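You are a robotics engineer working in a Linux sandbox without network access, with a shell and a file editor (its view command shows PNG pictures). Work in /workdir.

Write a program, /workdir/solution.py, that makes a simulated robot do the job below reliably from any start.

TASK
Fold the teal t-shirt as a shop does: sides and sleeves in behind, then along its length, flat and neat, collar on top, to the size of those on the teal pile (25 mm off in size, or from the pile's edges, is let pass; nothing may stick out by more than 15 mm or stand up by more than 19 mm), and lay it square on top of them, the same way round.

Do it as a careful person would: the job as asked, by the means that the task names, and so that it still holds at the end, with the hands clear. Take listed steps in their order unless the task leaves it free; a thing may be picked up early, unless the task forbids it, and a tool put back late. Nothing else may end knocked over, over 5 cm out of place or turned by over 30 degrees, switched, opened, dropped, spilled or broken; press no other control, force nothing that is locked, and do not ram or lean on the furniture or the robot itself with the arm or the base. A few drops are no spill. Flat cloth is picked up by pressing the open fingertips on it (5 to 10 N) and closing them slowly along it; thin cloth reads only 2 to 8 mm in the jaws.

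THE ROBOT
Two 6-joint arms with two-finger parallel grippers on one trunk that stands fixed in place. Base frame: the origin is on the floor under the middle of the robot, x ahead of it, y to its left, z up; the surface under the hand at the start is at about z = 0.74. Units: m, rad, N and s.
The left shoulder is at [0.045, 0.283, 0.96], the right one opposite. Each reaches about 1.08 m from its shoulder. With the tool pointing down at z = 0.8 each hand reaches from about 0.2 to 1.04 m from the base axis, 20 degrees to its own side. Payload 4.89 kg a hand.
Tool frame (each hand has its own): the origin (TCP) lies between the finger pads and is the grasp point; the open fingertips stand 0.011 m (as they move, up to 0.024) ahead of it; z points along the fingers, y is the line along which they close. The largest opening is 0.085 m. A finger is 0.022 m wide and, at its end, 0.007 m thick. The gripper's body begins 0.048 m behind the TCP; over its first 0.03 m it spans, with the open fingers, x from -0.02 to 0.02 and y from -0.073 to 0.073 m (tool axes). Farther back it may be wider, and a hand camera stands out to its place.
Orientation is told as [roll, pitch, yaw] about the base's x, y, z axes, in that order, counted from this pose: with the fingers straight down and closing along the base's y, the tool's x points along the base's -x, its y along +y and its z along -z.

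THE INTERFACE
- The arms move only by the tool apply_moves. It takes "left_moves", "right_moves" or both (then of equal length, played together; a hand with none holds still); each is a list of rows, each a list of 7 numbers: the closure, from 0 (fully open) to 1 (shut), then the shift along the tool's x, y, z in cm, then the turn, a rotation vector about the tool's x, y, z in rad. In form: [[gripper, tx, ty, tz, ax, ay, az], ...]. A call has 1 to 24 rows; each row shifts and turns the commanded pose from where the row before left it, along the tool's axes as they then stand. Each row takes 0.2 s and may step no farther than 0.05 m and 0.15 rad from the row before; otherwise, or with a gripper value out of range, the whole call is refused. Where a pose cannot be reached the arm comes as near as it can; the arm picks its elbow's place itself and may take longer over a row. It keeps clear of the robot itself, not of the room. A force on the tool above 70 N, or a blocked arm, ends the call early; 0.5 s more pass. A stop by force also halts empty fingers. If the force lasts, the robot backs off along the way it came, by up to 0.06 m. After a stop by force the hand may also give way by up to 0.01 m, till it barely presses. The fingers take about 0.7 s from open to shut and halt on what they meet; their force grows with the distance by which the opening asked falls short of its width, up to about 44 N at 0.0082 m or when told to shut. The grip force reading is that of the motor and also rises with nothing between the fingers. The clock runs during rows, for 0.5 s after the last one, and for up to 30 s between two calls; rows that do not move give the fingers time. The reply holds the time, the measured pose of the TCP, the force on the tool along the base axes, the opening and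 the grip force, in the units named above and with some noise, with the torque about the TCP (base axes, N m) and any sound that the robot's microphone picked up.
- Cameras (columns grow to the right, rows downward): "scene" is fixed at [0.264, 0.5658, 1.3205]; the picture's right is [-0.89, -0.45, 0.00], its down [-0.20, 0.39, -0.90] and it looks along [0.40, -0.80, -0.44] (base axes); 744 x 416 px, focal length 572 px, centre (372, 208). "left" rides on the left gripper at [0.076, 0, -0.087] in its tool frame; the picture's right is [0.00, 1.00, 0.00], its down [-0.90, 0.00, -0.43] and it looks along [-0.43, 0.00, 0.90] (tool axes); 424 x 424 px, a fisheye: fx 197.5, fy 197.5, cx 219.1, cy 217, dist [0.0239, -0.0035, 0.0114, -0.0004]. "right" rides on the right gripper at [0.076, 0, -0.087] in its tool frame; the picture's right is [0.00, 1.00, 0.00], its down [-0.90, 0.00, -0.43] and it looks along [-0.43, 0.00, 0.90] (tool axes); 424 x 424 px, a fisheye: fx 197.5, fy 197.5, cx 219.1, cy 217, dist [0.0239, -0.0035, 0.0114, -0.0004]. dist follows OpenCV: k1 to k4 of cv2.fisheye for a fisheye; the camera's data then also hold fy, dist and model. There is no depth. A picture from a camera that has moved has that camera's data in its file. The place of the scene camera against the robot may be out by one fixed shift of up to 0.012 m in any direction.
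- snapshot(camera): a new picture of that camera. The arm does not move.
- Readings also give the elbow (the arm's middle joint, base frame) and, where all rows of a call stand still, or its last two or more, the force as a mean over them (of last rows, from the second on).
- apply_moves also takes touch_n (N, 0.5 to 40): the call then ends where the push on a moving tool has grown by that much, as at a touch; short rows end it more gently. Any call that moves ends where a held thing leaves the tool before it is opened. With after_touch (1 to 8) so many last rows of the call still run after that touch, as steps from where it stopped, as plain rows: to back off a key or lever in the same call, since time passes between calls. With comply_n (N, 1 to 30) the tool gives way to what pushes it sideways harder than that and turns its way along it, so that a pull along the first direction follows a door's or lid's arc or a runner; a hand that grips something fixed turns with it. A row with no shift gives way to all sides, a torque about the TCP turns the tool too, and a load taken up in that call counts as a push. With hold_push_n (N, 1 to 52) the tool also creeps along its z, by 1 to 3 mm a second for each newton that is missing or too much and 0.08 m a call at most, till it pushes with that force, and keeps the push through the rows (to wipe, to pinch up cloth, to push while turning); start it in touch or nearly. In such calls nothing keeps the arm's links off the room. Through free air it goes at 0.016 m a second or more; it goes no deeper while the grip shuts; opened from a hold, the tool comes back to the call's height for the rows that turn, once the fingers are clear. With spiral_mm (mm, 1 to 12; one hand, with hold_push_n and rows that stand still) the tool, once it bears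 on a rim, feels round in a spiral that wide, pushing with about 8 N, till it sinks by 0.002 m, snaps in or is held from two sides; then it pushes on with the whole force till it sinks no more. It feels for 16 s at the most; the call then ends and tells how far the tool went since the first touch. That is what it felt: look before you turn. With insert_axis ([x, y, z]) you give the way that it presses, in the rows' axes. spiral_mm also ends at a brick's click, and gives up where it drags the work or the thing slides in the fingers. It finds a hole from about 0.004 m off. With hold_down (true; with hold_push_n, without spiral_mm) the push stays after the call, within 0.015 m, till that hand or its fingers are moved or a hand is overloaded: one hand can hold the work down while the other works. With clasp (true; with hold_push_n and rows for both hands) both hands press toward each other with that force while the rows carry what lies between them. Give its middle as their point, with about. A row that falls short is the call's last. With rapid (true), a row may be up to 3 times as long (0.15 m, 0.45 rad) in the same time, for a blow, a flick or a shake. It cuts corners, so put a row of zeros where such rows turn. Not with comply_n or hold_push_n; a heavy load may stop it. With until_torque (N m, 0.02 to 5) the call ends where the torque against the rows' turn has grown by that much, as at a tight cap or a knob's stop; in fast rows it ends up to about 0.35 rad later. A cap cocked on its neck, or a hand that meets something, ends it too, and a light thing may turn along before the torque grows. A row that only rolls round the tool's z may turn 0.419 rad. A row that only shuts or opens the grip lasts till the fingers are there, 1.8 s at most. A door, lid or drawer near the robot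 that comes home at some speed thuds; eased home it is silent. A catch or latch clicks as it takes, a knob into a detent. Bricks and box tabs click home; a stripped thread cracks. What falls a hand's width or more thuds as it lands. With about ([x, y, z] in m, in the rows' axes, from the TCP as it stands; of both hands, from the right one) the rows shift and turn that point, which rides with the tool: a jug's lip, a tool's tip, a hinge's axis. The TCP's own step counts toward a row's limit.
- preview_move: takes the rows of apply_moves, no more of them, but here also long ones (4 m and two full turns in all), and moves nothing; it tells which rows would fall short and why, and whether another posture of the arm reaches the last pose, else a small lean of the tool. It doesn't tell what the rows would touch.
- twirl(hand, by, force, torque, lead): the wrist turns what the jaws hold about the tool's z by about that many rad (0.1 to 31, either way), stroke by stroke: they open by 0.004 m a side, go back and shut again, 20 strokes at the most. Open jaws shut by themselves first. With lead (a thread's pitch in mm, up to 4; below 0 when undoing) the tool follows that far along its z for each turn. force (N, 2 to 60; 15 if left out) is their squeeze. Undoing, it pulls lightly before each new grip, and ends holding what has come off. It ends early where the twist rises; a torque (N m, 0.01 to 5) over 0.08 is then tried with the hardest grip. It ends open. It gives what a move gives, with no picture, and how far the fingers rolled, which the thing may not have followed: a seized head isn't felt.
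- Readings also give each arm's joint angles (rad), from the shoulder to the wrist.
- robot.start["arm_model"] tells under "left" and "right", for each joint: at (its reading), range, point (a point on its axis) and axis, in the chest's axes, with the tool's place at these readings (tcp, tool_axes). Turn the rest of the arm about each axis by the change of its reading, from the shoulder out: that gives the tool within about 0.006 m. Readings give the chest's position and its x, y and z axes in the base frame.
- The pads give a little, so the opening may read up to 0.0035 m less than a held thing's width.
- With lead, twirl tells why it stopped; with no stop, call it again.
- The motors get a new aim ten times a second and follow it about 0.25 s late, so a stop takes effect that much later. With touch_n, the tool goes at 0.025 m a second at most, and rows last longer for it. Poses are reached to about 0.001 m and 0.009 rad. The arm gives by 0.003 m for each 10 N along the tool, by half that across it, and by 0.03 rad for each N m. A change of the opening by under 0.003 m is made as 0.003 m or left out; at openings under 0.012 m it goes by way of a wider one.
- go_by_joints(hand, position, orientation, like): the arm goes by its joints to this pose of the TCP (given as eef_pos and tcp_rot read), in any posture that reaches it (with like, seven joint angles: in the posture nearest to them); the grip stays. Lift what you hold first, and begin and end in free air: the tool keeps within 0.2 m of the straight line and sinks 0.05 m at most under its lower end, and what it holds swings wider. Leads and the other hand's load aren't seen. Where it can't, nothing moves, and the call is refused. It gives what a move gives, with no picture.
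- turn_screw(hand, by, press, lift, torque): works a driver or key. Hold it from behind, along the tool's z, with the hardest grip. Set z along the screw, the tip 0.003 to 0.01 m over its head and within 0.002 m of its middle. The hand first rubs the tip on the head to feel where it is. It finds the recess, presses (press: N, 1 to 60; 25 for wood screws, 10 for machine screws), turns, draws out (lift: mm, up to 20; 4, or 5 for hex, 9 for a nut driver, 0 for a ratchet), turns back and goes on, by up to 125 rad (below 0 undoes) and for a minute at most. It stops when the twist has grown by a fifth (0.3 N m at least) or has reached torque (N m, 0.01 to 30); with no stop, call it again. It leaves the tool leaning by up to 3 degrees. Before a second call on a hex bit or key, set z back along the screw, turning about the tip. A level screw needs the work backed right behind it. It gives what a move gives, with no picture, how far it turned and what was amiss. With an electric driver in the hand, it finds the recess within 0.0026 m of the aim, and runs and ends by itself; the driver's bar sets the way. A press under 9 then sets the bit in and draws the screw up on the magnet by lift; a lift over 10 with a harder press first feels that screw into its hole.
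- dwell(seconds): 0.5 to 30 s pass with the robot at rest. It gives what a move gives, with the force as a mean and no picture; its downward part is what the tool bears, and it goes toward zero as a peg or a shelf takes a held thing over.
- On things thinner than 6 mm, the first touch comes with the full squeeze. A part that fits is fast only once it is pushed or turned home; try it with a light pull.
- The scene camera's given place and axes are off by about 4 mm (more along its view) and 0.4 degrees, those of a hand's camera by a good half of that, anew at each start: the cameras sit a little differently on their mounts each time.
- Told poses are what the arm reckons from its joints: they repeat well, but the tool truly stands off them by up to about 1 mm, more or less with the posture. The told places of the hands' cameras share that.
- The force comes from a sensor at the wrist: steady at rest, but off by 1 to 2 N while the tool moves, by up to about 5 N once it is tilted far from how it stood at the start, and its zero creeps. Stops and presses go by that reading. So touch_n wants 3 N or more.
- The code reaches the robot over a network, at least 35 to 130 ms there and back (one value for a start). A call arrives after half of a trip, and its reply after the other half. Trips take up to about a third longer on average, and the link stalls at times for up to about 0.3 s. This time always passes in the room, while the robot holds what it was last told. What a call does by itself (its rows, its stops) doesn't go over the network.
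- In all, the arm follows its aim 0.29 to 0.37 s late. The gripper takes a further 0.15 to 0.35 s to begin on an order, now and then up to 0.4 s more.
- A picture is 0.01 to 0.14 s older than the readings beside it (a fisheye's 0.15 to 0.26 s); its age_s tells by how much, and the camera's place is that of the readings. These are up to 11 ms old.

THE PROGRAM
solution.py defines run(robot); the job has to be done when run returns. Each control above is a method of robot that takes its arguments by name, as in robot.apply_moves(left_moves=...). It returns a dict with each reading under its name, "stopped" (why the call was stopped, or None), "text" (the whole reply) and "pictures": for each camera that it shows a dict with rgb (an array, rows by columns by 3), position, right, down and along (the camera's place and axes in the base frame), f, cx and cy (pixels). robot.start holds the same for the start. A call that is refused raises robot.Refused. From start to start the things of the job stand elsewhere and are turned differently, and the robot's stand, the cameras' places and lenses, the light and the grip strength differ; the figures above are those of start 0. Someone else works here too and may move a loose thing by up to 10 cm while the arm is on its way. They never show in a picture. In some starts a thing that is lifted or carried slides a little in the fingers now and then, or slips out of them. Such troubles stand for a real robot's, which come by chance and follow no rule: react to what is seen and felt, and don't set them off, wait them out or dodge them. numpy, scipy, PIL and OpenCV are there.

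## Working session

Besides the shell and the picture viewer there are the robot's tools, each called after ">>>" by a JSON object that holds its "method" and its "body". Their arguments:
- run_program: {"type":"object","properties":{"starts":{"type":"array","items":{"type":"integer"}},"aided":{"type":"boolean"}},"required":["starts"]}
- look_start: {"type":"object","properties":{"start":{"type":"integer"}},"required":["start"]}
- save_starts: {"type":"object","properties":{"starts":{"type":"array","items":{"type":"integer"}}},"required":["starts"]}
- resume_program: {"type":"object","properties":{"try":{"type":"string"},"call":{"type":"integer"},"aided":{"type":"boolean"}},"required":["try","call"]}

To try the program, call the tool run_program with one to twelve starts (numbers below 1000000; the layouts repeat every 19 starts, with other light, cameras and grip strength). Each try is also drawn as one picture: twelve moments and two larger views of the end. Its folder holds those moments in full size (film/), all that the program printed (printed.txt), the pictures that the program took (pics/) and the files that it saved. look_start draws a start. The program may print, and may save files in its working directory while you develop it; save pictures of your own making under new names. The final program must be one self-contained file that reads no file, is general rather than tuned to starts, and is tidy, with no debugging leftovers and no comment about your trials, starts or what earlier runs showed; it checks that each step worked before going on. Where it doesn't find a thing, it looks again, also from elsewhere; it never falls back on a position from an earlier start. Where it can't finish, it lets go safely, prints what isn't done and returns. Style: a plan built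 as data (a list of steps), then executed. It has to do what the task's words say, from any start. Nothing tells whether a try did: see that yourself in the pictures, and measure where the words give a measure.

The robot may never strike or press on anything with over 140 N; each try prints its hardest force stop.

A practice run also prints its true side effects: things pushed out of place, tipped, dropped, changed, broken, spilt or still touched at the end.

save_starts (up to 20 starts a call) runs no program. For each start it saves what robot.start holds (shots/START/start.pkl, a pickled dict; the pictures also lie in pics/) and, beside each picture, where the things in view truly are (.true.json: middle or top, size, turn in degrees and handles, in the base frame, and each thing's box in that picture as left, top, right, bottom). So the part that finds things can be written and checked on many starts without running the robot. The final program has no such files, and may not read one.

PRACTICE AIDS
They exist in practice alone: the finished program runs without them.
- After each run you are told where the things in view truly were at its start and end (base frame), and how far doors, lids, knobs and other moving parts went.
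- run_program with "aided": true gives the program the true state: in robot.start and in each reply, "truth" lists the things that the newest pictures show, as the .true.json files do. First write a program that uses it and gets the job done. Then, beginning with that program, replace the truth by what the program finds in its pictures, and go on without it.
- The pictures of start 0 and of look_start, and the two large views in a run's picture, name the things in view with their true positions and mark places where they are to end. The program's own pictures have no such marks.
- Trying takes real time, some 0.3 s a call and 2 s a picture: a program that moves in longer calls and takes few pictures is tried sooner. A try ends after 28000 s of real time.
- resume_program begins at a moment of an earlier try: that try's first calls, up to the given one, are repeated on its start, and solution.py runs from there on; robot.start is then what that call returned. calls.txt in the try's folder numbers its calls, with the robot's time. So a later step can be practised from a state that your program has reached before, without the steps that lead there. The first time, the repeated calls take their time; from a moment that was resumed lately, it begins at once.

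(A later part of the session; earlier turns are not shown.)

```bash
cd /workdir; cat src/lib.py; cat src/r6.py
```

```text
def teal(rgb):
    f=cv2.GaussianBlur(rgb.astype('f4'),(0,0),0.8); r,g,b=f[...,0],f[...,1],f[...,2]
    return (r<0.76*np.minimum(g,b))&(g>25)&(np.abs(g-b)<0.3*g)
def cloth_pts(pic,ymin=-0.68,z=0.746):
    res=0.002; o=ortho(pic,z,0.3,1.2,ymin,0.25,res); m=teal(o).astype('u1')
    cs,_=cv2.findContours(m,cv2.RETR_EXTERNAL,cv2.CHAIN_APPROX_NONE); m[:]=0; cv2.drawContours(m,[max(cs,key=cv2.contourArea)],0,1,-1); i,j=np.nonzero(m)
    return np.stack([1.2-i*res,0.25-j*res],1)
def inward(P,p,r=0.05):
    return unit(P[np.linalg.norm(P-p,axis=1)<r].mean(0)-p)
def extreme(P,d,n=12): return P[np.argsort(-(P@d))[:n]].mean(0)
class Frame:
    def __init__(s,o,a): s.o,s.a=np.asarray(o,float)[:2],a; s.M=np.stack([heading(a),left_of(heading(a))])
    def xy(s,u,v): return s.o+np.array([u,v])@s.M
    def uv(s,P): return (np.asarray(P)[...,:2]-s.o)@s.M.T
def setup(robot):
    global rig,L,R,A,m
    rig=Rig(robot); A=rig.arm; L,R=A['left'],A['right']; m=rig.move
def tips(h,p,yaw=None,gap=None,rot=None):
    yaw=A[h].yaw if yaw is None else yaw
    if rot is None: rot=A[h].upright(p,yaw); rot=A[h].upright(p-0.024*rot[:,2],yaw)
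    return To(p-tip_ahead(gap or 0.)*rot[:,2],gap,yaw,rot)
def pinch(spots,gap=0.05,thick=0.0):
    """spots: hand -> (where the standing finger is put, direction in which the other finger starts)"""
    legs=[{},{},{},{},{}]
    for h,(p,c) in spots.items():
        arm=A[h]; yaw,lean=arm.level(at(p,0.76),c); Rm=tool(yaw,lean,yaw); log('pinch',h,p,yaw,lean); d=left_of(heading(yaw)); d=d*np.sign(d@c)
        def place(g,up=0.): return at(p+d*g/2,TABLE-0.0003+thick+0.009*np.sin(lean)+up)-Rm[:,2]*tip_ahead(g)
        for leg,to in zip(legs,[To(place(gap,0.08),gap,yaw),To(place(gap,0.015),rot=Rm),To(place(gap),rot=Rm),To(place(gap/2),gap/2,rot=Rm),To(place(0.),0.,rot=Rm)]): leg[h]=to
    m(*legs)
    return all(rig.holds(h) for h in spots)
def both(F,u,z,D,yaw=None,gap=None,**k): return dict(**{h:To(at(F.xy(u,SIDE[h]*D/2),z),gap,None if yaw is None else yaw+F.a) for h in HANDS},**k)
def zip2(d,**k): return [dict(zip(d,t),**k) for t in zip(*d.values())]
def VIEW(): return dict(left=To((0.5,0.4,1.1),OPEN,0.),right=To((0.68,-0.2,1.24),OPEN,0.,tool(0,0.15,0)))
def stereo(tag,x,y,z=1.08):
    for dx,dy in ((-0.03,-0.08),(0.03,0),(-0.03,0.08)):
        m(dict(right=To((x+dx,y+dy,z),OPEN,0.),left=To((0.5,0.45,1.1),OPEN,0.)),STILL); snap(rig,'right','st_'+tag)
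def body(P,F,lo,hi):
    U=F.uv(P); us=np.arange(lo,hi,0.01); mid=[(U[abs(U[:,0]-u)<0.004,1].min()+U[abs(U[:,0]-u)<0.004,1].max())/2 for u in us]
    k,b=np.polyfit(us,mid,1); G=Frame(F.xy(0,b),F.a+np.arctan(k)); U=G.uv(P); hem=np.percentile(U[abs(U[:,1])<0.05,0],99.8); log('body',G.xy(hem,0),np.degrees(G.a),U[:,0].min()-hem)
    return Frame(G.xy(hem,0),G.a)
def low_arc(h,a,b,top,z=0.762): return [tips(h,at(a+(b-a)*t,TABLE+top*q)) for t,q in ((0.12,0.55),(0.35,1.0),(0.8,1.0))]+[tips(h,at(b,z))]

STILL=dict(right=To(),rows=2)
def look(tag):
    m(VIEW(),STILL); return cloth_pts(snap(rig,'right',tag))
def push(c,yaw,*goals):
    F=Frame(c,yaw); ds=np.diff([F.uv(g) for g in (c,*goals)],axis=0); s=-np.sign(ds[0,1]); off=-0.1575*ds[:,0]/abs(ds[:,1])
    c0=F.xy((off.min()+off.max())/2,s*0.1575); n=s*F.M[1]; p=at(c0+n*0.025,0.7535); es=[at(c0+g-F.o+n*0.011,0.7535) for g in (c,*goals)]; e=es[-1][:2]
    m(dict(right=To(p+0.1*UP,OPEN,yaw+np.pi/2)),dict(right=To(p),step=0.04),*[dict(right=To(e),step=0.035) for e in es],dict(right=To(at(e+n*0.01,0.7535))),dict(right=To(at(e+n*0.01,0.9))))
def comb(h,p,d,z,far=0.04,gap=0.02):
    """let go at p (fingertips), then brush on along d"""
    return [tips(h,at(p,z),gap=gap),tips(h,at(p+d*far,z),gap=gap),tips(h,at(p+d*far,z+0.08),gap=gap)]
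def lay(F,z=0.756):
    D=np.linalg.norm(L.pos-R.pos)-0.02
    m(both(F,0.34-F.o[0],1.43,D,yaw=0.,step=0.1),both(F,0.35-F.o[0],1.1,D,step=0.1),both(F,0.6-F.o[0],0.9,D,step=0.07),both(F,-0.1,0.8,D,step=0.07),{h:tips(h,at(F.xy(0,SIDE[h]*D/2),z)) for h in HANDS}|dict(step=0.05))
    return D
def peek(h,tag): m({h:To(),'rows':1}); snap(rig,h,'raw_'+tag)
def leaned(h,p,side,toward):
    """fingertips at p, tool leant by `side` toward a heading, plus what reach needs"""
    a=A[h]; best=None
    for lean in np.arange(0,1.4,0.05):
        v=side*heading(toward)+lean*heading(a.bearing(p)); rot=tool(a.yaw,np.linalg.norm(v),angle_of(v))
        if a.slack(p-0.024*rot[:,2],rot)>0.012: break
    return To(p-0.024*rot[:,2],rot=rot)
def gpath(h,a,b,top,z=0.757): return [tips(h,at(a+(b-a)*t,z+(TABLE+top-z)*q)) for t,q in ((0.17,0.6),(0.45,1.0),(0.75,0.6),(0.95,0.05),(1,0))]
def letgo(*hs,gap=0.025): return [{h:To(gap=gap) for h in hs},{h:To(A[h].pos+[0,0,0.04]-0.02*A[h].rot[:,2],rot=A[h].rot) for h in hs}|dict(step=0.03)]
def scoop(spots,gap=0.05,tilt=0.4,thick=0.01):
    legs=[{},{},{},{},{},{}]
    for h,(p,c) in spots.items():
        yaw=-SIDE[h]*np.pi/2+wrap(angle_of(c),np.pi); Rm=tool(yaw,tilt,angle_of(-c)); e=Rm[:,1]*np.sign(Rm[:2,1]@c)
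        def place(g,up=0.): return at(p,TABLE+max(thick,(g+0.007)*np.sin(tilt)-0.001)+up)+e*g/2-Rm[:,2]*tip_ahead(g)
        for leg,to in zip(legs,[To(place(gap,0.08),gap,yaw,Rm),To(place(gap,0.015),rot=Rm),To(place(gap),rot=Rm)]+[To(place(g),g,rot=Rm) for g in (gap*0.66,gap*0.33,0.)]): leg[h]=to
    m(*legs); log('scooped',[rig.reading[h+'_finger_gap'] for h in spots],[rig.reading[h+'_force'] for h in spots])
    return all(rig.holds(h) for h in spots)
def sides(F,W=0.276,Wh=0.255):
    P=look('flat'); F=body(P,F,-0.36,-0.1); U=F.uv(P); sp={}; arcs={}
    for h in HANDS:
        Q=U[(U[:,0]<-0.35)]; q=extreme(Q,[0,SIDE[h]],20)-[0,SIDE[h]*0.035]; log('sleeve',h,q); sp[h]=(F.xy(*q),F.M[1]*SIDE[h]); arcs[h]=(sp[h][0],F.xy(q[0]-0.012,SIDE[h]*W-q[1]))
    pinch(sp); al,ar=[gpath(h,*arcs[h],0.08,0.76) for h in HANDS]
    m(dict(left=al[0],right=ar[0],step=0.03),*[dict(left=t,step=0.035) for t in al[1:]]); m(*letgo('left'),dict(left=VIEW()['left']),*[dict(right=t,step=0.035) for t in ar[1:]]); m(*letgo('right'),VIEW(),STILL)
    P=cloth_pts(snap(rig,'right','sleeves'),z=0.755); U=F.uv(P)
    for h in HANDS:
        s=SIDE[h]; q=extreme(U,[1,s],6)+[-0.014,-s*0.025]; log('corner',q); a=F.xy(*q); pinch({'right':(a,s*F.M[1])},gap=0.045)
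        m(*[dict(right=t,step=0.025) for t in gpath('right',a,F.xy(q[0]+0.008,s*Wh-q[1]),0.05)]); m(*letgo('right'))
    return F
def nip(spots,gap=0.045,thick=0.0):
    """spots: hand -> (middle of the pinch, wanted yaw)"""
    legs=[{},{},{},{},{}]
    for h,(p,y0,*force) in spots.items():
        arm=A[h]; yaw,lean=(y0,force[0]) if force else arm.level(at(p,0.76),left_of(heading(y0))); Rm=tool(yaw,lean,yaw); k=np.round((y0-yaw)/np.pi); Rm=Rm@np.diag([(-1)**k,(-1)**k,1]); yaw+=k*np.pi; log('nip',h,p,yaw,lean)
        def place(g,up=0.): return at(p,TABLE-0.0003+thick+0.009*np.sin(abs(lean))+up)-Rm[:,2]*tip_ahead(g)
        for leg,to in zip(legs,[To(place(gap,0.08),gap,yaw,Rm if force else None),To(place(gap,0.015),rot=Rm),To(place(gap),rot=Rm),To(place(gap/2),gap/2,rot=Rm),To(place(0.),0.,rot=Rm)]): leg[h]=to
    if not rig.reaches(*legs): return None
    m(*legs); log('nipped',[rig.reading[h+'_finger_gap'] for h in spots],[rig.reading[h+'_force'] for h in spots])
    return all(rig.holds(h) for h in spots)
def tipxy(h): return (A[h].pos+0.024*A[h].rot[:,2])[:2]
class Bar:
    """both hands as the ends of a bar; a = heading of the bar's normal (0: left hand on the left)"""
    def __init__(s):
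        l,r=tipxy('left'),tipxy('right'); s.c=(l+r)/2; s.D=np.linalg.norm(l-r); s.a=angle_of(l-r)-np.pi/2; s.yaw={h:A[h].yaw-s.a for h in HANDS}
    def to(s,c,z,a=None,lean=0.,step=0.05,away=0.):
        a=s.a if a is None else a; F=Frame(c,a); leg=dict(step=step)
        for h in HANDS:
            A[h].yaw=s.yaw[h]+a; v=lean*heading(a)+(away*heading(1.2) if h=='right' else 0); leg[h]=leaned(h,at(F.xy(0,SIDE[h]*s.D/2),z),np.linalg.norm(v),angle_of(v)); leg[h].yaw=A[h].yaw
        return leg
def edge(U,v,end): x=U[abs(U[:,1]-v)<0.005,0]; return x.max() if end>0 else x.min()
def run(robot):
    setup(robot); F=Frame((1.01,-0.14),0.); D=lay(F); m(*letgo(*HANDS)); w=0.137
    P=look('flat'); F=body(P,F,-0.36,-0.1); U=F.uv(P); length=-U[:,0].min()
    ps=F.xy(edge(U,w,-1)+0.018,w); ps[0]=max(ps[0],0.402)
    ps=F.xy(edge(U,w,-1)+0.008,w); ps[0]=max(ps[0],0.396)
    for lean in (0.3,0.45):
        ok=nip(dict(left=(F.xy(edge(U,w,1)-0.02,w),F.a),right=(ps,F.a-np.pi/2,-lean)))
        if ok is not None: break
    if not ok: return
    B=Bar(); B.D-=0.004
    legs=[B.to(B.c+[0,-0.01],0.79,step=0.03,away=lean),B.to(B.c+[-0.02,-0.1],0.93,B.a+0.15,away=lean),B.to((0.68,-0.18),1.1,-1.15,away=0.4),B.to((0.72,-0.22),1.25,-0.8,away=0.2),B.to((0.8,-0.23),1.27,-0.4),B.to((0.92,-0.215),1.26,0.)]
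    if not m(*legs): return
    m(B.to((0.66,-0.215),0.98,0.),B.to((0.48,-0.215),0.79,0.,0.3),B.to((0.45,-0.215),0.757,0.,0.4,0.02)); m(*letgo(*HANDS))
    P=look('tuckA'); G=Frame((0.45,-0.215),np.pi/2); U=G.uv(P); us=np.arange(-0.26,0.27,0.02); k,b=np.polyfit(us,[U[abs(U[:,0]-u)<0.005,1].max() for u in us],1)
    G=Frame(G.xy(0,b-w-0.004),G.a+np.arctan(k)); U=G.uv(P); log('G',G.o,G.a)
    if not nip(dict(left=(G.xy(edge(U,-w,1)-0.02,-w),G.a-np.pi),right=(G.xy(edge(U,-w,-1)+0.018,-w),G.a))): return
    B=Bar(); B.D+=0.004; n=heading(B.a)
    m(B.to(B.c-0.02*n,0.78,step=0.03),B.to(B.c-0.2*n,0.96),B.to(B.c-0.21*n,0.975),B.to(B.c-0.2*n,0.96),B.to(B.c-0.02*n,0.785,None,-0.2,0.04),B.to(B.c+0.005*n,0.757,None,-0.35,0.02)); m(*letgo(*HANDS))
    P=look('tuckB'); stereo('tuckB',0.56,-0.215,1.12); G=body(P,G,-0.2,0.22); U=G.uv(P); u=U[:,0].min()+0.372; log('strip',np.ptp(U,axis=0))
    vs=U[abs(U[:,0]-u)<0.01,1]
    for lean in (0.,0.2,0.4,0.55):
        ok=nip(dict(left=(G.xy(u,vs.min()+0.028),G.a-np.pi/2),right=(G.xy(u,vs.max()-0.028),G.a-np.pi/2,lean)),gap=0.055,thick=0.001)
        if ok is not None: break
    if not ok: return
    B=Bar(); B.D+=0.002
    m(B.to(B.c,0.8,step=0.03,away=0.3),B.to(B.c,1.0,B.a+0.15,away=0.3),B.to(B.c+[0.03,0],1.13,B.a+0.4,away=0.3),B.to((0.75,-0.13),1.13,-0.7),B.to((0.93,-0.1),1.12,0.),B.to((0.72,-0.1),0.93,0.,0.,0.04),B.to((0.56,-0.1),0.79,0.,0.4,0.04),B.to((0.53,-0.1),0.765,0.,0.5,0.02)); m(*letgo(*HANDS))
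    P=look('packet'); stereo('packet',0.68,-0.1,1.05)
```

```bash
cd /workdir; cat src/exp3.py; cat mock.py q.py v.py w.py
```

```text
def teal(rgb):
    f=cv2.GaussianBlur(rgb.astype('f4'),(0,0),0.8); r,g,b=f[...,0],f[...,1],f[...,2]
    return (r<0.76*np.minimum(g,b))&(g>25)&(np.abs(g-b)<0.3*g)
def cloth_pts(pic,ymin=-0.68):
    res=0.002; o=ortho(pic,0.746,0.3,1.2,ymin,0.25,res); m=teal(o).astype('u1')
    cs,_=cv2.findContours(m,cv2.RETR_EXTERNAL,cv2.CHAIN_APPROX_NONE); m[:]=0; cv2.drawContours(m,[max(cs,key=cv2.contourArea)],0,1,-1); i,j=np.nonzero(m)
    return np.stack([1.2-i*res,0.25-j*res],1)
def inward(P,p,r=0.05):
    return unit(P[np.linalg.norm(P-p,axis=1)<r].mean(0)-p)
def extreme(P,d,n=12): return P[np.argsort(-(P@d))[:n]].mean(0)
class Frame:
    def __init__(s,o,a): s.o,s.a=np.asarray(o,float)[:2],a; s.M=np.stack([heading(a),left_of(heading(a))])
    def xy(s,u,v): return s.o+np.array([u,v])@s.M
    def uv(s,P): return (np.asarray(P)[...,:2]-s.o)@s.M.T
def pinch(rig,spots,gap=0.05,thick=0.0):
    legs=[{},{},{},{},{}]
    for h,(p,c) in spots.items():
        arm=rig.arm[h]; yaw,lean=arm.level(at(p,0.76),c); R=tool(yaw,lean,yaw); log('pinch',h,p,yaw,lean)
        def place(g,up=0.): return at(p,TABLE-0.0003+thick+0.009*np.sin(lean)+up)-R[:,2]*tip_ahead(g)
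        for leg,to in zip(legs,[To(place(gap,0.08),gap,yaw),To(place(gap,0.015),rot=R),To(place(gap),rot=R),To(place(0.02),0.02,rot=R),To(place(0.),0.,rot=R)]): leg[h]=to
    rig.move(*legs)
    return all(rig.holds(h) for h in spots)
def run(robot):
    rig=Rig(robot); L,R=rig.arm['left'],rig.arm['right']; m=rig.move; A=rig.arm
    T=robot.start['truth']; bx=[t for t in T if t['name']=='laundry basket'][0]['centre']
    var={(626,-30):0,(623,-28):1,(558,-12):2,(626,-20):3,(580,-30):4,(617,-28):5}.get((round(bx[0]*1000),round(bx[1]*1000)),0); log('var',var)
    def tips(h,p,yaw=None,gap=None):
        yaw=A[h].yaw if yaw is None else yaw; rot=A[h].upright(p,yaw); rot=A[h].upright(p-0.024*rot[:,2],yaw)
        return To(p-0.024*rot[:,2],gap,yaw,rot)
    def push(c,yaw,*goals):
        F=Frame(c,yaw); ds=np.diff([F.uv(g) for g in (c,*goals)],axis=0); s=-np.sign(ds[0,1]); off=-0.1575*ds[:,0]/abs(ds[:,1])
        c0=F.xy((off.min()+off.max())/2,s*0.1575); n=s*F.M[1]; p=at(c0+n*0.025,0.7535); es=[at(c0+g-F.o+n*0.011,0.7535) for g in (c,*goals)]; e=es[-1][:2]
        m(dict(right=To(p+0.1*UP,OPEN,yaw+np.pi/2)),dict(right=To(p),step=0.04),*[dict(right=To(e),step=0.035) for e in es],dict(right=To(at(e+n*0.01,0.7535))),dict(right=To(at(e+n*0.01,0.9))))
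    m(dict(right=To((0.72,-0.7,1.1)))); snap(rig,'right','tray'); T=rig.truth
    tray=T['uniform tray']; c=np.array(tray['centre'][:2]); yaw=np.radians(tray['yaw']+90)
    if c[1]>-0.83: push(c,yaw,np.array([c[0],-0.86]))
    m(dict(right=To((0.62,-0.3,1.05),yaw=0.))); snap(rig,'right','basket'); T=rig.truth
    b=T['laundry basket']; bc=np.array(b['centre']); yaw=np.radians(b['yaw']+90); u=at(left_of(heading(yaw)),0)
    s=np.array(T['teal t-shirt']['centre']); rim=at(bc-u*0.108,0.81); zg=0.855
    s=s+[[-0.02,0.02,0],[-0.02,0.04,0],[-0.04,0.02,0]][var%3]
    m(dict(left=To(at(s,0.98))),dict(left=To(at(s,zg)),step=0.07),dict(left=To(gap=0.)),dict(left=To(at(s,1.1))),dict(left=To((0.55,0.1,1.5)),right=To(rim+0.09*UP,0.05,yaw)),dict(right=To(rim),step=0.05),dict(right=To(gap=0.)))
    Rb=tool(-np.pi/2)
    m(dict(right=To(rim+0.004*UP)),dict(right=To((0.9,-0.4,0.814),yaw=-np.pi/2,rot=Rb),step=0.09),dict(right=To((0.905,-0.72,0.814),rot=Rb),step=0.09),dict(right=To((0.905,-0.72,0.81),rot=Rb)),dict(right=To(gap=0.05)),dict(right=To((0.88,-0.72,0.92))),
      dict(right=To((0.6,-0.7,1.15),OPEN,0.),left=To((0.6,0.1,1.3))),dict(left=To((0.58,-0.38,0.82)),step=0.09),dict(left=To(gap=OPEN)),dict(left=To((0.58,-0.38,0.95))),dict(left=To((0.68,-0.1,1.1))))
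    def tip_of(cam,hp,side,tag):
        P=cloth_pts(snap(rig,cam,tag)); P=P[(P[:,1]-hp[1])*side>0.05]
        tip=P[np.argsort(-np.linalg.norm(P-hp,axis=1))[:12]].mean(0); d=inward(P,tip); log('tip',tip,d)
        return tip+0.008*d,d
    p,d=tip_of('left',np.array([0.58,-0.38]),1,'drag1'); pinch(rig,{'left':(p,d)})
    m(dict(left=To(at(p,1.1),yaw=-0.3)),dict(left=To((0.62,-0.25,1.54))),dict(left=To(),rows=2),dict(left=To((0.6,0.3,1.0)),step=0.09),dict(right=To((0.68,-0.25,1.05))))
    p,d=tip_of('right',L.pos[:2],-1,'drag2'); pinch(rig,{'right':(p,d)})
    def both(F,u,z,D,yaw=None,gap=None,**k): return dict(**{h:To(at(F.xy(u,SIDE[h]*D/2),z),gap,None if yaw is None else yaw+F.a) for h in HANDS},**k)
    def stretch(far=0.1):
        d=unit(L.pos-R.pos)
        m(dict(left=To(L.pos+d*far,rot=L.rot),right=To(R.pos-d*far,rot=R.rot),step=0.01),touch_n=4.0)
        D=np.linalg.norm(L.pos-R.pos); log('stretched',D); return D-0.015
    VIEW=dict(left=To((0.5,0.35,1.1),OPEN,0.),right=To((0.79,-0.22,1.26),OPEN,0.))
    F=Frame((0,-0.26),0.); D=0.6
    for k in range(2):
        m(dict(left=To(L.pos+[0,0,0.1]),right=To(R.pos+[0,0,0.1])),both(F,0.62,1.36,D,yaw=0.)); D=stretch(0.08)
        m(both(F,0.94,1.33,D),both(F,0.44,0.79,D,step=0.09),both(F,0.44,0.79,D,gap=0.05),both(F,0.44,0.9,D+0.04),VIEW)
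        P=cloth_pts(snap(rig,'right','laid%d'%k))
        if k==0: pts=[extreme(P,[-0.3,1]),extreme(P,[1,-0.6])]
        else: Q=P[P[:,0]>0.65]; pts=[extreme(Q,[1,1]),extreme(Q,[1,-1])]
        sp={h:(q+0.015*inward(P,q),inward(P,q)) for h,q in zip(HANDS,pts)}
        if not pinch(rig,sp): log('missed'); return
        D=0.56
    wayA=var not in (1,4)
    F=Frame((1.06,-0.06),np.radians(8.5)) if wayA else Frame((1.05,-0.125),np.radians(4))
    m(dict(left=To(L.pos+[-0.03,0,0.1]),right=To(R.pos+[-0.03,0,0.1])),both(F,-0.5,1.45,0.38,yaw=0.)); D=stretch(0.07)
    legs=[both(F,-0.715,1.43,D,step=0.1),both(F,-0.70,1.1,D,step=0.1),both(F,-0.45,0.9,D,step=0.07),both(F,-0.1,0.8,D,step=0.07),{h:tips(h,at(F.xy(0,SIDE[h]*D/2),0.765)) for h in HANDS}|dict(step=0.05)]
    W=0.286
    def arc(h,a,b,top,z=0.765):
        return [tips(h,at(a+(b-a)*t,TABLE+top*q)) for t,q in ((0.25,0.7),(0.55,1.0),(0.85,0.6))]+[tips(h,at(b,z))]
    def zip2(d,**k): return [dict(zip(d,t),**k) for t in zip(*d.values())]
    def leave(): return [dict(left=To(gap=0.03),right=To(gap=0.03)),{h:To(A[h].pos*[1,1,0]+[-0.03,0.02*SIDE[h],0.9]) for h in HANDS}]
    if wayA:
        back={0:0.035,2:0.02,3:0.05,5:0.035}[var]; v=W-0.01-(D-0.01)/2
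        legs+=zip2({h:arc(h,F.xy(0,SIDE[h]*D/2),F.xy(-back,SIDE[h]*v),0.11 if var==5 else 0.08) for h in HANDS},step=0.04)
    m(*legs); m(*leave(),VIEW)
    def body(P,F,lo,hi):
        U=F.uv(P); us=np.arange(lo,hi,0.01); mid=[(U[abs(U[:,0]-u)<0.004,1].min()+U[abs(U[:,0]-u)<0.004,1].max())/2 for u in us]
        k,b=np.polyfit(us,mid,1); G=Frame(F.xy(0,b),F.a+np.arctan(k)); U=G.uv(P); hem=np.percentile(U[abs(U[:,1])<0.05,0],99.8); log('body',G.xy(hem,0),np.degrees(G.a),U[:,0].min()-hem)
        return Frame(G.xy(hem,0),G.a)
    P=cloth_pts(snap(rig,'right','flat')); F=body(P,F,-0.36,-0.08); U=F.uv(P)
    sp={}; goal={}
    for h in HANDS:
        Q=U[(U[:,0]<-0.35)&(P[:,1]<0.115)&(P[:,0]>0.41)]; q=extreme(Q,[0,SIDE[h]],40)-[0,SIDE[h]*0.012]; sp[h]=(F.xy(*q),F.M[1]); goal[h]=F.xy(q[0],SIDE[h]*(W-0.01)-q[1]); log('sleeve',h,q)
    pinch(rig,sp)
    al,ar=[arc(h,sp[h][0],goal[h],0.13,0.77) for h in HANDS]
    m(dict(left=al[0],right=ar[0],step=0.05),*[dict(left=t,step=0.05) for t in al[1:]],dict(left=To(gap=0.03)),dict(left=To(at(goal['left'],0.9))),dict(left=To(at(sp['left'][0],1.0)+[0,0.1,0])),*[dict(right=t,step=0.05) for t in ar[1:]],dict(right=To(gap=0.03)),dict(right=To(at(goal['right'],0.9))),VIEW)
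    P=cloth_pts(snap(rig,'right','sleeves')); U=F.uv(P)
    if not wayA:
        for h in HANDS:
            u=-0.08 if var==1 else -0.13; v=(U[abs(U[:,0]-u)<0.01,1]*SIDE[h]).max()-0.012; sp[h]=(F.xy(u,SIDE[h]*v),F.M[1]); goal[h]=F.xy(u,SIDE[h]*(W-0.01-v))
        pinch(rig,sp); m(*zip2({h:arc(h,sp[h][0],goal[h],0.08) for h in HANDS},step=0.04)); m(*leave(),VIEW)
        P=cloth_pts(snap(rig,'right','sides')); U=F.uv(P)
    Lp=0.375; top=U[:,0].min()
    def two(G,u,z,**k): return {h:tips(h,at(G.xy(u,SIDE[h]*D/2),z),yaw=G.a+yw[h]) for h in HANDS}|k
    if var==5:
        for h in HANDS: sp[h]=(F.xy(-0.075,SIDE[h]*0.125),F.M[1])
        pinch(rig,sp,thick=0.002); yw={h:A[h].yaw-F.a for h in HANDS}; D=0.25; uf=top+Lp; e=2*uf+0.075
        m(two(F,-0.09,0.8,step=0.04),two(F,uf,TABLE-0.075-uf,step=0.05),two(F,e,0.775,step=0.05)); m(*leave(),VIEW); P=cloth_pts(snap(rig,'right','length')); U=F.uv(P); uf=U[:,0].max()-0.02
        for h in HANDS: sp[h]=(F.xy(uf,SIDE[h]*0.125),F.M[1])
        pinch(rig,sp,thick=0.004); yw={h:A[h].yaw-F.a for h in HANDS}
        m(two(F,uf-0.01,0.8,step=0.04),two(F,uf-0.15,1.08,step=0.07),two(F,0.0,1.13,step=0.07),two(F,-0.1,1.03,step=0.05),two(F,-0.33,0.775,step=0.05)); m(*leave(),VIEW)
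    else:
        half,deep,across={0:(0.122,0.017,0),1:(0.10,0.015,1),2:(0.08,0.012,0),3:(0.10,0.04,0),4:(0.122,0.015,1)}[var]
        for h in HANDS:
            u=U[abs(U[:,1]-SIDE[h]*half)<0.006,0].min()+deep; sp[h]=(F.xy(u,SIDE[h]*half),F.M[0] if across else F.M[1]); log('shoulder',u,top,sp[h][0])
        u=max([F.uv(sp[h][0])[0]+max(0,0.402+0.008*across-sp[h][0][0]) for h in HANDS]); sp={h:(F.xy(u,SIDE[h]*half),sp[h][1]) for h in HANDS}
        ug=Lp-(u-top); D=2*half; pinch(rig,sp,gap=0.04,thick=0.002); yw={h:A[h].yaw-F.a for h in HANDS}
        back=max(0,F.xy(u+2*ug,0)[0]-1.05); u-=back; log('ug',ug,'back',back)
        path={3:[(0.3,0.25),(1,0.45),(1.7,0.3)],4:[(0.25,0.6),(0.6,0.85),(1,0.95),(1.4,0.85),(1.75,0.55)]}.get(var,[(0.4,0.45),(1,0.97),(1.55,0.55)])
        m(two(F,u,0.765,step=0.03),*[two(F,u+a*ug,TABLE+b*ug,step=0.045) for a,b in path],two(F,u+2*ug,0.77,step=0.04)); m(*leave(),VIEW)
    P=cloth_pts(snap(rig,'right','packet')); snap(rig,'scene','packet'); U=F.uv(P); uf=np.percentile(U[abs(U[:,1])<0.1,0],0.3); vv=U[U[:,0]<uf+0.08,1]; vc=(vv.min()+vv.max())/2; F=Frame(F.xy(uf,vc),F.a); log('packet',F.o,np.ptp(U,axis=0),np.ptp(vv))
    m(dict(right=To((0.72,-0.75,1.1)))); snap(rig,'right','tray2'); tray=rig.truth['uniform tray']; c=np.array(tray['centre'][:2]); yaw=np.radians(tray['yaw']+90)
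    g=F.xy(-0.201-0.02-0.15*abs(yaw-F.a),0); push(c,yaw,np.array([g[0],-0.47]),g)
    m(dict(right=To((0.68,g[1],1.15),yaw=0.))); snap(rig,'right','tray3'); pile=rig.truth['folded teal t-shirt']; log('pile',pile,rig.truth['uniform tray'],g)
    G=Frame(pile['centre'],np.radians(pile['yaw']+90)); G=Frame(G.xy(-0.186,0),G.a); D=0.22 if var%2 else 0.25
    pinch(rig,{h:(F.xy(0.016,SIDE[h]*D/2),F.M[0]*0+F.M[1]) for h in HANDS},gap=0.04,thick=0.004); yw={h:A[h].yaw-F.a for h in HANDS}
    m(two(F,0.012,0.82,step=0.03),two(G,0.25,0.82,step=0.04),two(G,0.04,0.81,step=0.04),two(G,0.012,0.795,step=0.02))
    m(dict(left=To(gap=0.03),right=To(gap=0.03)),{h:To(A[h].pos+0.1*UP) for h in HANDS},dict(left=To((0.5,0.3,1.1),OPEN,0.),right=To(at(G.xy(0.26,0),1.1),OPEN,0.))); snap(rig,'right','done'); snap(rig,'scene','done')
"""kinematic dry run: joint limits, reach, rough arm-arm distance"""
import sys,pickle,numpy as np; sys.path.insert(0,'src'); from kin import Chain
from scipy.spatial.transform import Rotation as Rot
DOWN=np.diag([-1.,1,-1])
def segd(a,b,c,d):
    t=np.linspace(0,1,12)[:,None]; P=a+(b-a)*t; Q=c+(d-c)*t; return np.linalg.norm(P[:,None]-Q[None],axis=2).min()
class Mock:
    class Refused(Exception): pass
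    def __init__(s,start=0):
        s.start=pickle.load(open(f'shots/{start}/start.pkl','rb')); s.ch={h:Chain(s.start['arm_model'][h],np.array(s.start['chest position'])) for h in ('left','right')}
        s.q={h:c.at.copy() for h,c in s.ch.items()}; s.pose={h:c.fk(c.at)[:2] for h,c in s.ch.items()}; s.gap={h:0.085 for h in s.ch}; s.t=0; s.quiet=False
    def read(s):
        r=dict(time_s=s.t,stopped=None,text='')
        for h in s.ch:
            p,R=s.pose[h]; r.update({h+'_eef_pos':list(p.round(4)),h+'_tcp_rot':list(Rot.from_matrix(R@DOWN).as_euler('xyz')),h+'_force':[0,0,0],h+'_finger_gap':max(s.gap[h],0.003),h+'_joint angles':list(np.insert(s.q[h],2,0))})
        return r
    def apply_moves(s,left_moves=None,right_moves=None,**k):
        rows={h:r for h,r in (('left',left_moves),('right',right_moves)) if r is not None}; n=len(next(iter(rows.values()))); assert n<=24; bad=[]; near=9
        for i in range(n):
            for h,r in rows.items():
                row=np.array(r[i]); assert np.linalg.norm(row[1:4])<=(15 if k.get('rapid') else 5) and np.linalg.norm(row[4:])<=(0.45 if k.get('rapid') else 0.15),row
                p,R=s.pose[h]; p=p+R@row[1:4]/100; R=R@Rot.from_rotvec(row[4:]).as_matrix(); s.pose[h]=(p,R); s.gap[h]=0.085*(1-row[0]); s.q[h],ok=s.ch[h].ik(p,R,s.q[h])
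                if not ok: bad.append((h,i,tuple(p.round(2)),tuple(s.q[h].round(2))))
            sk={h:np.vstack([s.ch[h].fk(s.q[h])[2][1:],s.pose[h][0]]) for h in s.ch}
            d=min(segd(*sk['left'][a:a+2],*sk['right'][b:b+2]) for a in range(5) for b in range(5))
            if d<near: near,where=d,(i,tuple(s.pose['left'][0].round(2)),tuple(s.pose['right'][0].round(2)))
        s.t+=0.2*n+0.7
        if not s.quiet and (bad or near<0.2): print('t %.1f'%s.t,'BAD' if bad else '',str(bad[:1]).replace('np.float64',''),len(bad),'near %.3f'%near,str(where).replace('np.float64',''))
        return s.read()
    def preview_move(s,**k): return dict(text='every row is in reach')
    def snapshot(s,camera): return dict(s.read(),pictures=s.start['pictures'])
def rect(x0,x1,y0,y1): return np.stack(np.meshgrid(np.arange(x0,x1,0.002),np.arange(y0,y1,0.002)),-1).reshape(-1,2)
def dry(shapes,pre=None):
    import os; g={}; exec(open('solution.py').read(),g); r=Mock(); g['log']=lambda *a:None; g['snap']=lambda rig,c,tag='':tag; g['cloth_pts']=lambda tag,**k:shapes[tag]
    if pre:
        g['setup'](r); pre(g); r.start={**r.start,**r.read()}
    g['run'](r); print('end',r.t); return g,r
def hemhold(g): g['m'](dict(left=g['To']((0.6,0.05,1.44),0.),right=g['To']((0.6,-0.43,1.44),0.)))
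import sys,glob; from w import *
d=sorted(glob.glob('runs/*_start*'))[-1][5:] if len(sys.argv)<2 or sys.argv[1]=='.' else sys.argv[1]; ims=[]; seen=[]; raw=[]
for t,p,T,_ in load('runs/'+d):
    if t.startswith('raw_'): raw.append(lab(cv2.resize(p['rgb'][90:390,69:369],(300,300)),t[4:])); continue
    if t in seen or p['rgb'].shape[1]!=424 or t.startswith('tray'): continue
    seen.append(t); ims+=hview(d,t[3:],z0=0.783 if 'done' in t else 0.74,box=(0.22,0.8,-0.82,-0.28) if 'done' in t else (0.33,1.15,-0.44,0.1) if "tuck" not in t else (0.33,1.0,-0.58,0.14)) if t.startswith('st_') else view(d,t,(0.33,1.15,-0.58,0.14))
if ims: tile(ims,4)
if raw:
    tile(raw,6,'tmp/b.png')
    if ims: tile([cv2.imread(f)[:,:,::-1] for f in ('tmp/b.png','tmp/a.png')],1) if 0 else cv2.imwrite('tmp/a.png',np.vstack([np.pad(i,((0,0),(0,2000-i.shape[1]),(0,0))) for i in map(cv2.imread,('tmp/b.png','tmp/a.png'))]))
    else: tile(raw,6)
import re
if len(sys.argv)>2:
  for l in open('runs/'+d+'/log.txt'):
    if 'SNAP' in l or 'rows 1 ' in l or ("0.5, 0.45" in l.replace('0.4998','0.5')) : continue
    print(re.sub(r'(\.\d{3})\d+',r'\1',l.strip())[:190])
else: print(*[l[:200] for l in open('runs/'+d+'/log.txt') if 'stopped' in l or "['l" in l or "['r" in l or not any(k in l for k in ('SNAP','rows'))],sep='')
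import sys; from show import *
def load(d):
    out=[]; f=open(d+'/shots.pkl','rb')
    while True:
        try: out.append(pickle.load(f))
        except EOFError: return out
if __name__=='__main__':
    run=sys.argv[1]; tags=sys.argv[2].split(','); import glob
    ims=[]
    for d in sorted(glob.glob(f'runs/{run}_start*'),key=lambda s:int(s.split('start')[1])):
        for tag,pic,T,pos in load(d):
            if any(tag.startswith(t) for t in tags) and pic['rgb'].shape[1]==424 and (len(sys.argv)<4 or d.split('start')[1] in sys.argv[3].split(',')):
                o=ortho(pic,0.745,0.3,1.2,-0.7,0.25,0.002); t=T.get('teal t-shirt'); o=lab(o,d.split('start')[1]+' '+tag)
                if t:
                    for k,p in enumerate(t['own_corners']+[t['neck']]): cv2.putText(o,'hHsSn'[k],(int((0.25-p[1])/.002)-4,int((1.2-p[0])/.002)+4),0,0.5,(255,255,0) if k<2 else (255,0,255),2)
                ims.append(o)
    tile(ims,4 if len(ims)>6 else 3)
import sys; from v import *
# w.py out-spec: RUN_startK:tag ... [x0 x1 y0 y1 res]
def get(d,tag,scene=False): return [(p,T) for t,p,T,_ in load('runs/'+d) if t==tag and (p['rgb'].shape[1]!=424)==scene]
def view(d,tag,box=(0.33,1.2,-0.5,0.2),res=0.0015,z=0.748):
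    out=[]
    for p,T in get(d,tag):
        o=ortho(p,z,*box,res); o=lab(o,d[-7:].replace('tart','')+' '+tag); t=T.get('teal t-shirt')
        if t:
            cv2.putText(o,'top %.3f'%t['top_z'],(4,34),0,0.5,(255,0,0),1)
            for k,q in enumerate(t['own_corners']+[t['neck']]): cv2.putText(o,'hHsSn'[k],(int((box[3]-q[1])/res)-4,int((box[1]-q[0])/res)+4),0,0.45,(255,255,0) if k<2 else (255,0,255),1)
        out.append(o)
    return out
def height(pics,box,res=0.002,zs=np.arange(0.734,0.85,0.002)):
    C=[]
    for z in zs:
        G=[]
        for p in pics:
            g=ortho(p,z,*box,res).astype('f4').mean(2); g=cv2.GaussianBlur(g,(0,0),0.6)-cv2.GaussianBlur(g,(0,0),2.5); G.append(g/np.sqrt(cv2.GaussianBlur(g*g,(0,0),2.5)+0.3))
        C.append(cv2.GaussianBlur(sum(G[i]*G[j] for i in range(len(G)) for j in range(i)),(0,0),3.5))
    C=np.array(C); H=zs[C.argmax(0)].astype('f4'); return cv2.medianBlur(H,5)
def hview(d,tag,box=(0.33,1.2,-0.4,0.14),res=0.0015,z0=0.74):
    S=get(d,'st_'+tag); pics=[p for p,_ in S]; H=height(pics,box,res); o=ortho(pics[1],z0+0.012,*box,res); f=o.astype(int); m=(f[...,0]<0.8*f[...,1])
    m=cv2.morphologyEx(m.astype('u1'),cv2.MORPH_CLOSE,np.ones((15,15)))>0
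    c=cv2.applyColorMap(np.clip((H-z0)/0.05*255,0,255).astype('u1'),cv2.COLORMAP_JET)[:,:,::-1]*m[...,None]
    c=lab(c,'0-50mm med %.0f p95 %.0f'%tuple(1000*(np.percentile(H[m],[50,95])-z0)))
    return [lab(o,tag+' top %.3f'%S[1][1]['teal t-shirt']['top_z']),c]
```

```bash
cd /workdir; python3 q.py 020_start2 1 | head -80; ls runs/020_start2 runs/020_start2/film; cat runs/020_start2/calls.txt | tail -30
```

```text
[87]  86.9 rows 19 dt 4.6 ('l', [0.998, 0.097, 0.779], [-0.6, -1.7, -0.1], 0.003) ('r', [1.002, -0.375, 0.779], [0.4, 2.8, 0.6], 0.002)
[133]  89.7 rows 3 dt 2.8 ('l', [0.990, 0.101, 0.834], [-0.3, 0.6, -0.5], 0.024) ('r', [1.000, -0.375, 0.838], [0.5, 0.1, 0.1], 0.024)
[137]  91.8 rows 7 dt 2.1 ('l', [0.499, 0.402, 1.102], [0.0, 0.0, -0.3], 0.085) ('r', [0.679, -0.200, 1.239], [0.1, 0.2, -0.2], 0.085)
[139] body [ 1.027 -0.134] -4.682 -0.674
[139] nip left [1.004 0.004] -0.148 0.55
[139] nip right [0.404 0.053] -1.652 -0.3
[249]  99.8 rows 10 dt 8.0 ('l', [0.992, 0.008, 0.77], [-1.9, 0.7, 6.8], 0.004) ('r', [0.402, 0.044, 0.768], [2.6, 0.2, 9.7], 0.002)
[249] nipped [0.004, 0.002] [[-1.9, 0.7, 6.8], [2.6, 0.2, 9.7]]
[385] 106.6 rows 26 dt 6.8 ('l', [0.905, 0.091, 1.279], [-1.0, -1.2, -1.2], 0.004) ('r', [0.906, -0.513, 1.280], [-0.1, 1.5, -0.5], 0.002)
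[481] 110.7 rows 17 dt 4.1 ('l', [0.440, 0.087, 0.778], [0.1, -0.4, 0.9], 0.004) ('r', [0.437, -0.516, 0.780], [0.0, 0.8, 0.5], 0.002)
[510] 112.6 rows 3 dt 1.9 ('l', [0.432, 0.086, 0.837], [-0.3, 0.6, -0.3], 0.024) ('r', [0.430, -0.516, 0.838], [0.9, -0.4, -0.7], 0.025)
[518] 114.7 rows 7 dt 2.1 ('l', [0.499, 0.402, 1.101], [-0.4, 0.2, -0.2], 0.084) ('r', [0.679, -0.200, 1.238], [0.9, 0.2, -0.4], 0.085)
[520] G [ 0.560 -0.215     ] 1.573
[520] nip left [0.696 0.097] -1.567 0.0
[520] nip right [ 0.698 -0.493] 1.573 0.0
[632] 122.1 rows 8 dt 7.4 ('l', [0.697, 0.100, 0.767], [-0.8, -0.1, 6.6], 0.003) ('r', [0.696, -0.498, 0.767], [-0.7, 0.6, 6.9], 0.004)
[632] nipped [0.003, 0.004] [[-0.8, -0.1, 6.6], [-0.7, 0.6, 6.9]]
[758] 126.8 rows 20 dt 4.7 ('l', [0.710, 0.103, 0.780], [-0.3, -0.7, 0.8], 0.003) ('r', [0.709, -0.499, 0.780], [0.2, 0.0, 0.8], 0.004)
[794] 128.7 rows 3 dt 1.9 ('l', [0.717, 0.103, 0.839], [0.0, -0.7, 0.1], 0.025) ('r', [0.716, -0.499, 0.838], [0.0, 0.1, -0.1], 0.025)
[802] 130.8 rows 7 dt 2.1 ('l', [0.499, 0.402, 1.101], [-0.2, 0.6, 0.0], 0.085) ('r', [0.678, -0.200, 1.238], [0.4, -0.2, 0.5], 0.085)
[807] 132.4 rows 4 dt 1.6 ('l', [0.499, 0.452, 1.102], [0.0, -0.1, -0.2], 0.085) ('r', [0.528, -0.296, 1.120], [0.4, -0.1, -0.5], 0.085)
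[810] 133.8 rows 3 dt 1.4 ('l', [0.499, 0.452, 1.101], [-0.2, 0.1, 0.1], 0.085) ('r', [0.589, -0.216, 1.119], [0.6, -0.2, 0.1], 0.085)
[814] 135.3 rows 3 dt 1.5 ('l', [0.499, 0.452, 1.101], [-0.3, 0.4, 0.2], 0.085) ('r', [0.528, -0.135, 1.119], [0.6, 0.0, 0.3], 0.085)
[816] body [0.556 0.123] 89.905 -0.678
[816] strip [0.682 0.295 ]
[816] nip left [ 0.657 -0.182] -0.001 0.0
[816] nip right [ 0.449 -0.181] -0.001 0.0
[934] 141.0 rows 10 dt 5.7 ('l', [0.657, -0.180, 0.769], [-0.9, -0.2, 8.5], 0.006) ('r', [0.448, -0.184, 0.768], [0.3, -1.6, 10.9], 0.006)
[934] nipped [0.006, 0.006] [[-0.9, -0.2, 8.5], [0.3, -1.6, 10.9]]
[1167] 149.6 rows 35 dt 8.6 ('l', [0.518, 0.007, 0.786], [0.0, 0.6, 0.3], 0.005) ('r', [0.516, -0.207, 0.786], [0.6, 0.1, -0.1], 0.006)
[1201] 151.3 rows 3 dt 1.7 ('l', [0.508, 0.007, 0.843], [-0.3, 0.8, -0.6], 0.025) ('r', [0.506, -0.208, 0.843], [0.4, -0.1, -1.0], 0.024)
[1210] 153.4 rows 7 dt 2.1 ('l', [0.499, 0.401, 1.101], [-0.1, 0.0, -0.4], 0.084) ('r', [0.679, -0.200, 1.239], [0.3, 0.0, -0.1], 0.085)
[1214] 155.0 rows 4 dt 1.6 ('l', [0.499, 0.451, 1.101], [0.4, -0.1, 0.1], 0.084) ('r', [0.648, -0.181, 1.049], [0.5, -0.4, 0.7], 0.085)
[1218] 156.4 rows 3 dt 1.4 ('l', [0.499, 0.452, 1.101], [0.0, 0.5, 0.0], 0.084) ('r', [0.708, -0.101, 1.048], [0.8, 0.2, -0.4], 0.085)
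[1222] 158.0 rows 3 dt 1.6 ('l', [0.499, 0.451, 1.101], [0.0, 0.0, 0.2], 0.084) ('r', [0.649, -0.021, 1.048], [1.1, -0.4, 0.2], 0.085)
runs/020_start2:
calls.txt
film
film.png
log.txt
pics
printed.txt
shots.pkl
solution.py

runs/020_start2/film:
00_82s.png
01_82s.png
02_90s.png
03_100s.png
04_105s.png
05_113s.png
06_122s.png
07_129s.png
08_135s.png
09_147s.png
10_155s.png
11_158s.png
38 106.6 s apply_moves
39 110.7 s apply_moves
40 112.6 s apply_moves
41 114.7 s apply_moves
42 114.8 s snapshot
43 115.0 s preview_move
44 122.1 s apply_moves
45 126.8 s apply_moves
46 128.7 s apply_moves
47 130.8 s apply_moves
48 130.9 s snapshot
49 132.4 s apply_moves
50 132.5 s snapshot
51 133.8 s apply_moves
52 133.9 s snapshot
53 135.3 s apply_moves
54 135.3 s snapshot
55 135.5 s preview_move
56 141.0 s apply_moves
57 146.7 s apply_moves
58 149.6 s apply_moves
59 151.3 s apply_moves
60 153.4 s apply_moves
61 153.5 s snapshot
62 155.0 s apply_moves
63 155.1 s snapshot
64 156.4 s apply_moves
65 156.5 s snapshot
66 158.0 s apply_moves
67 158.0 s snapshot
```

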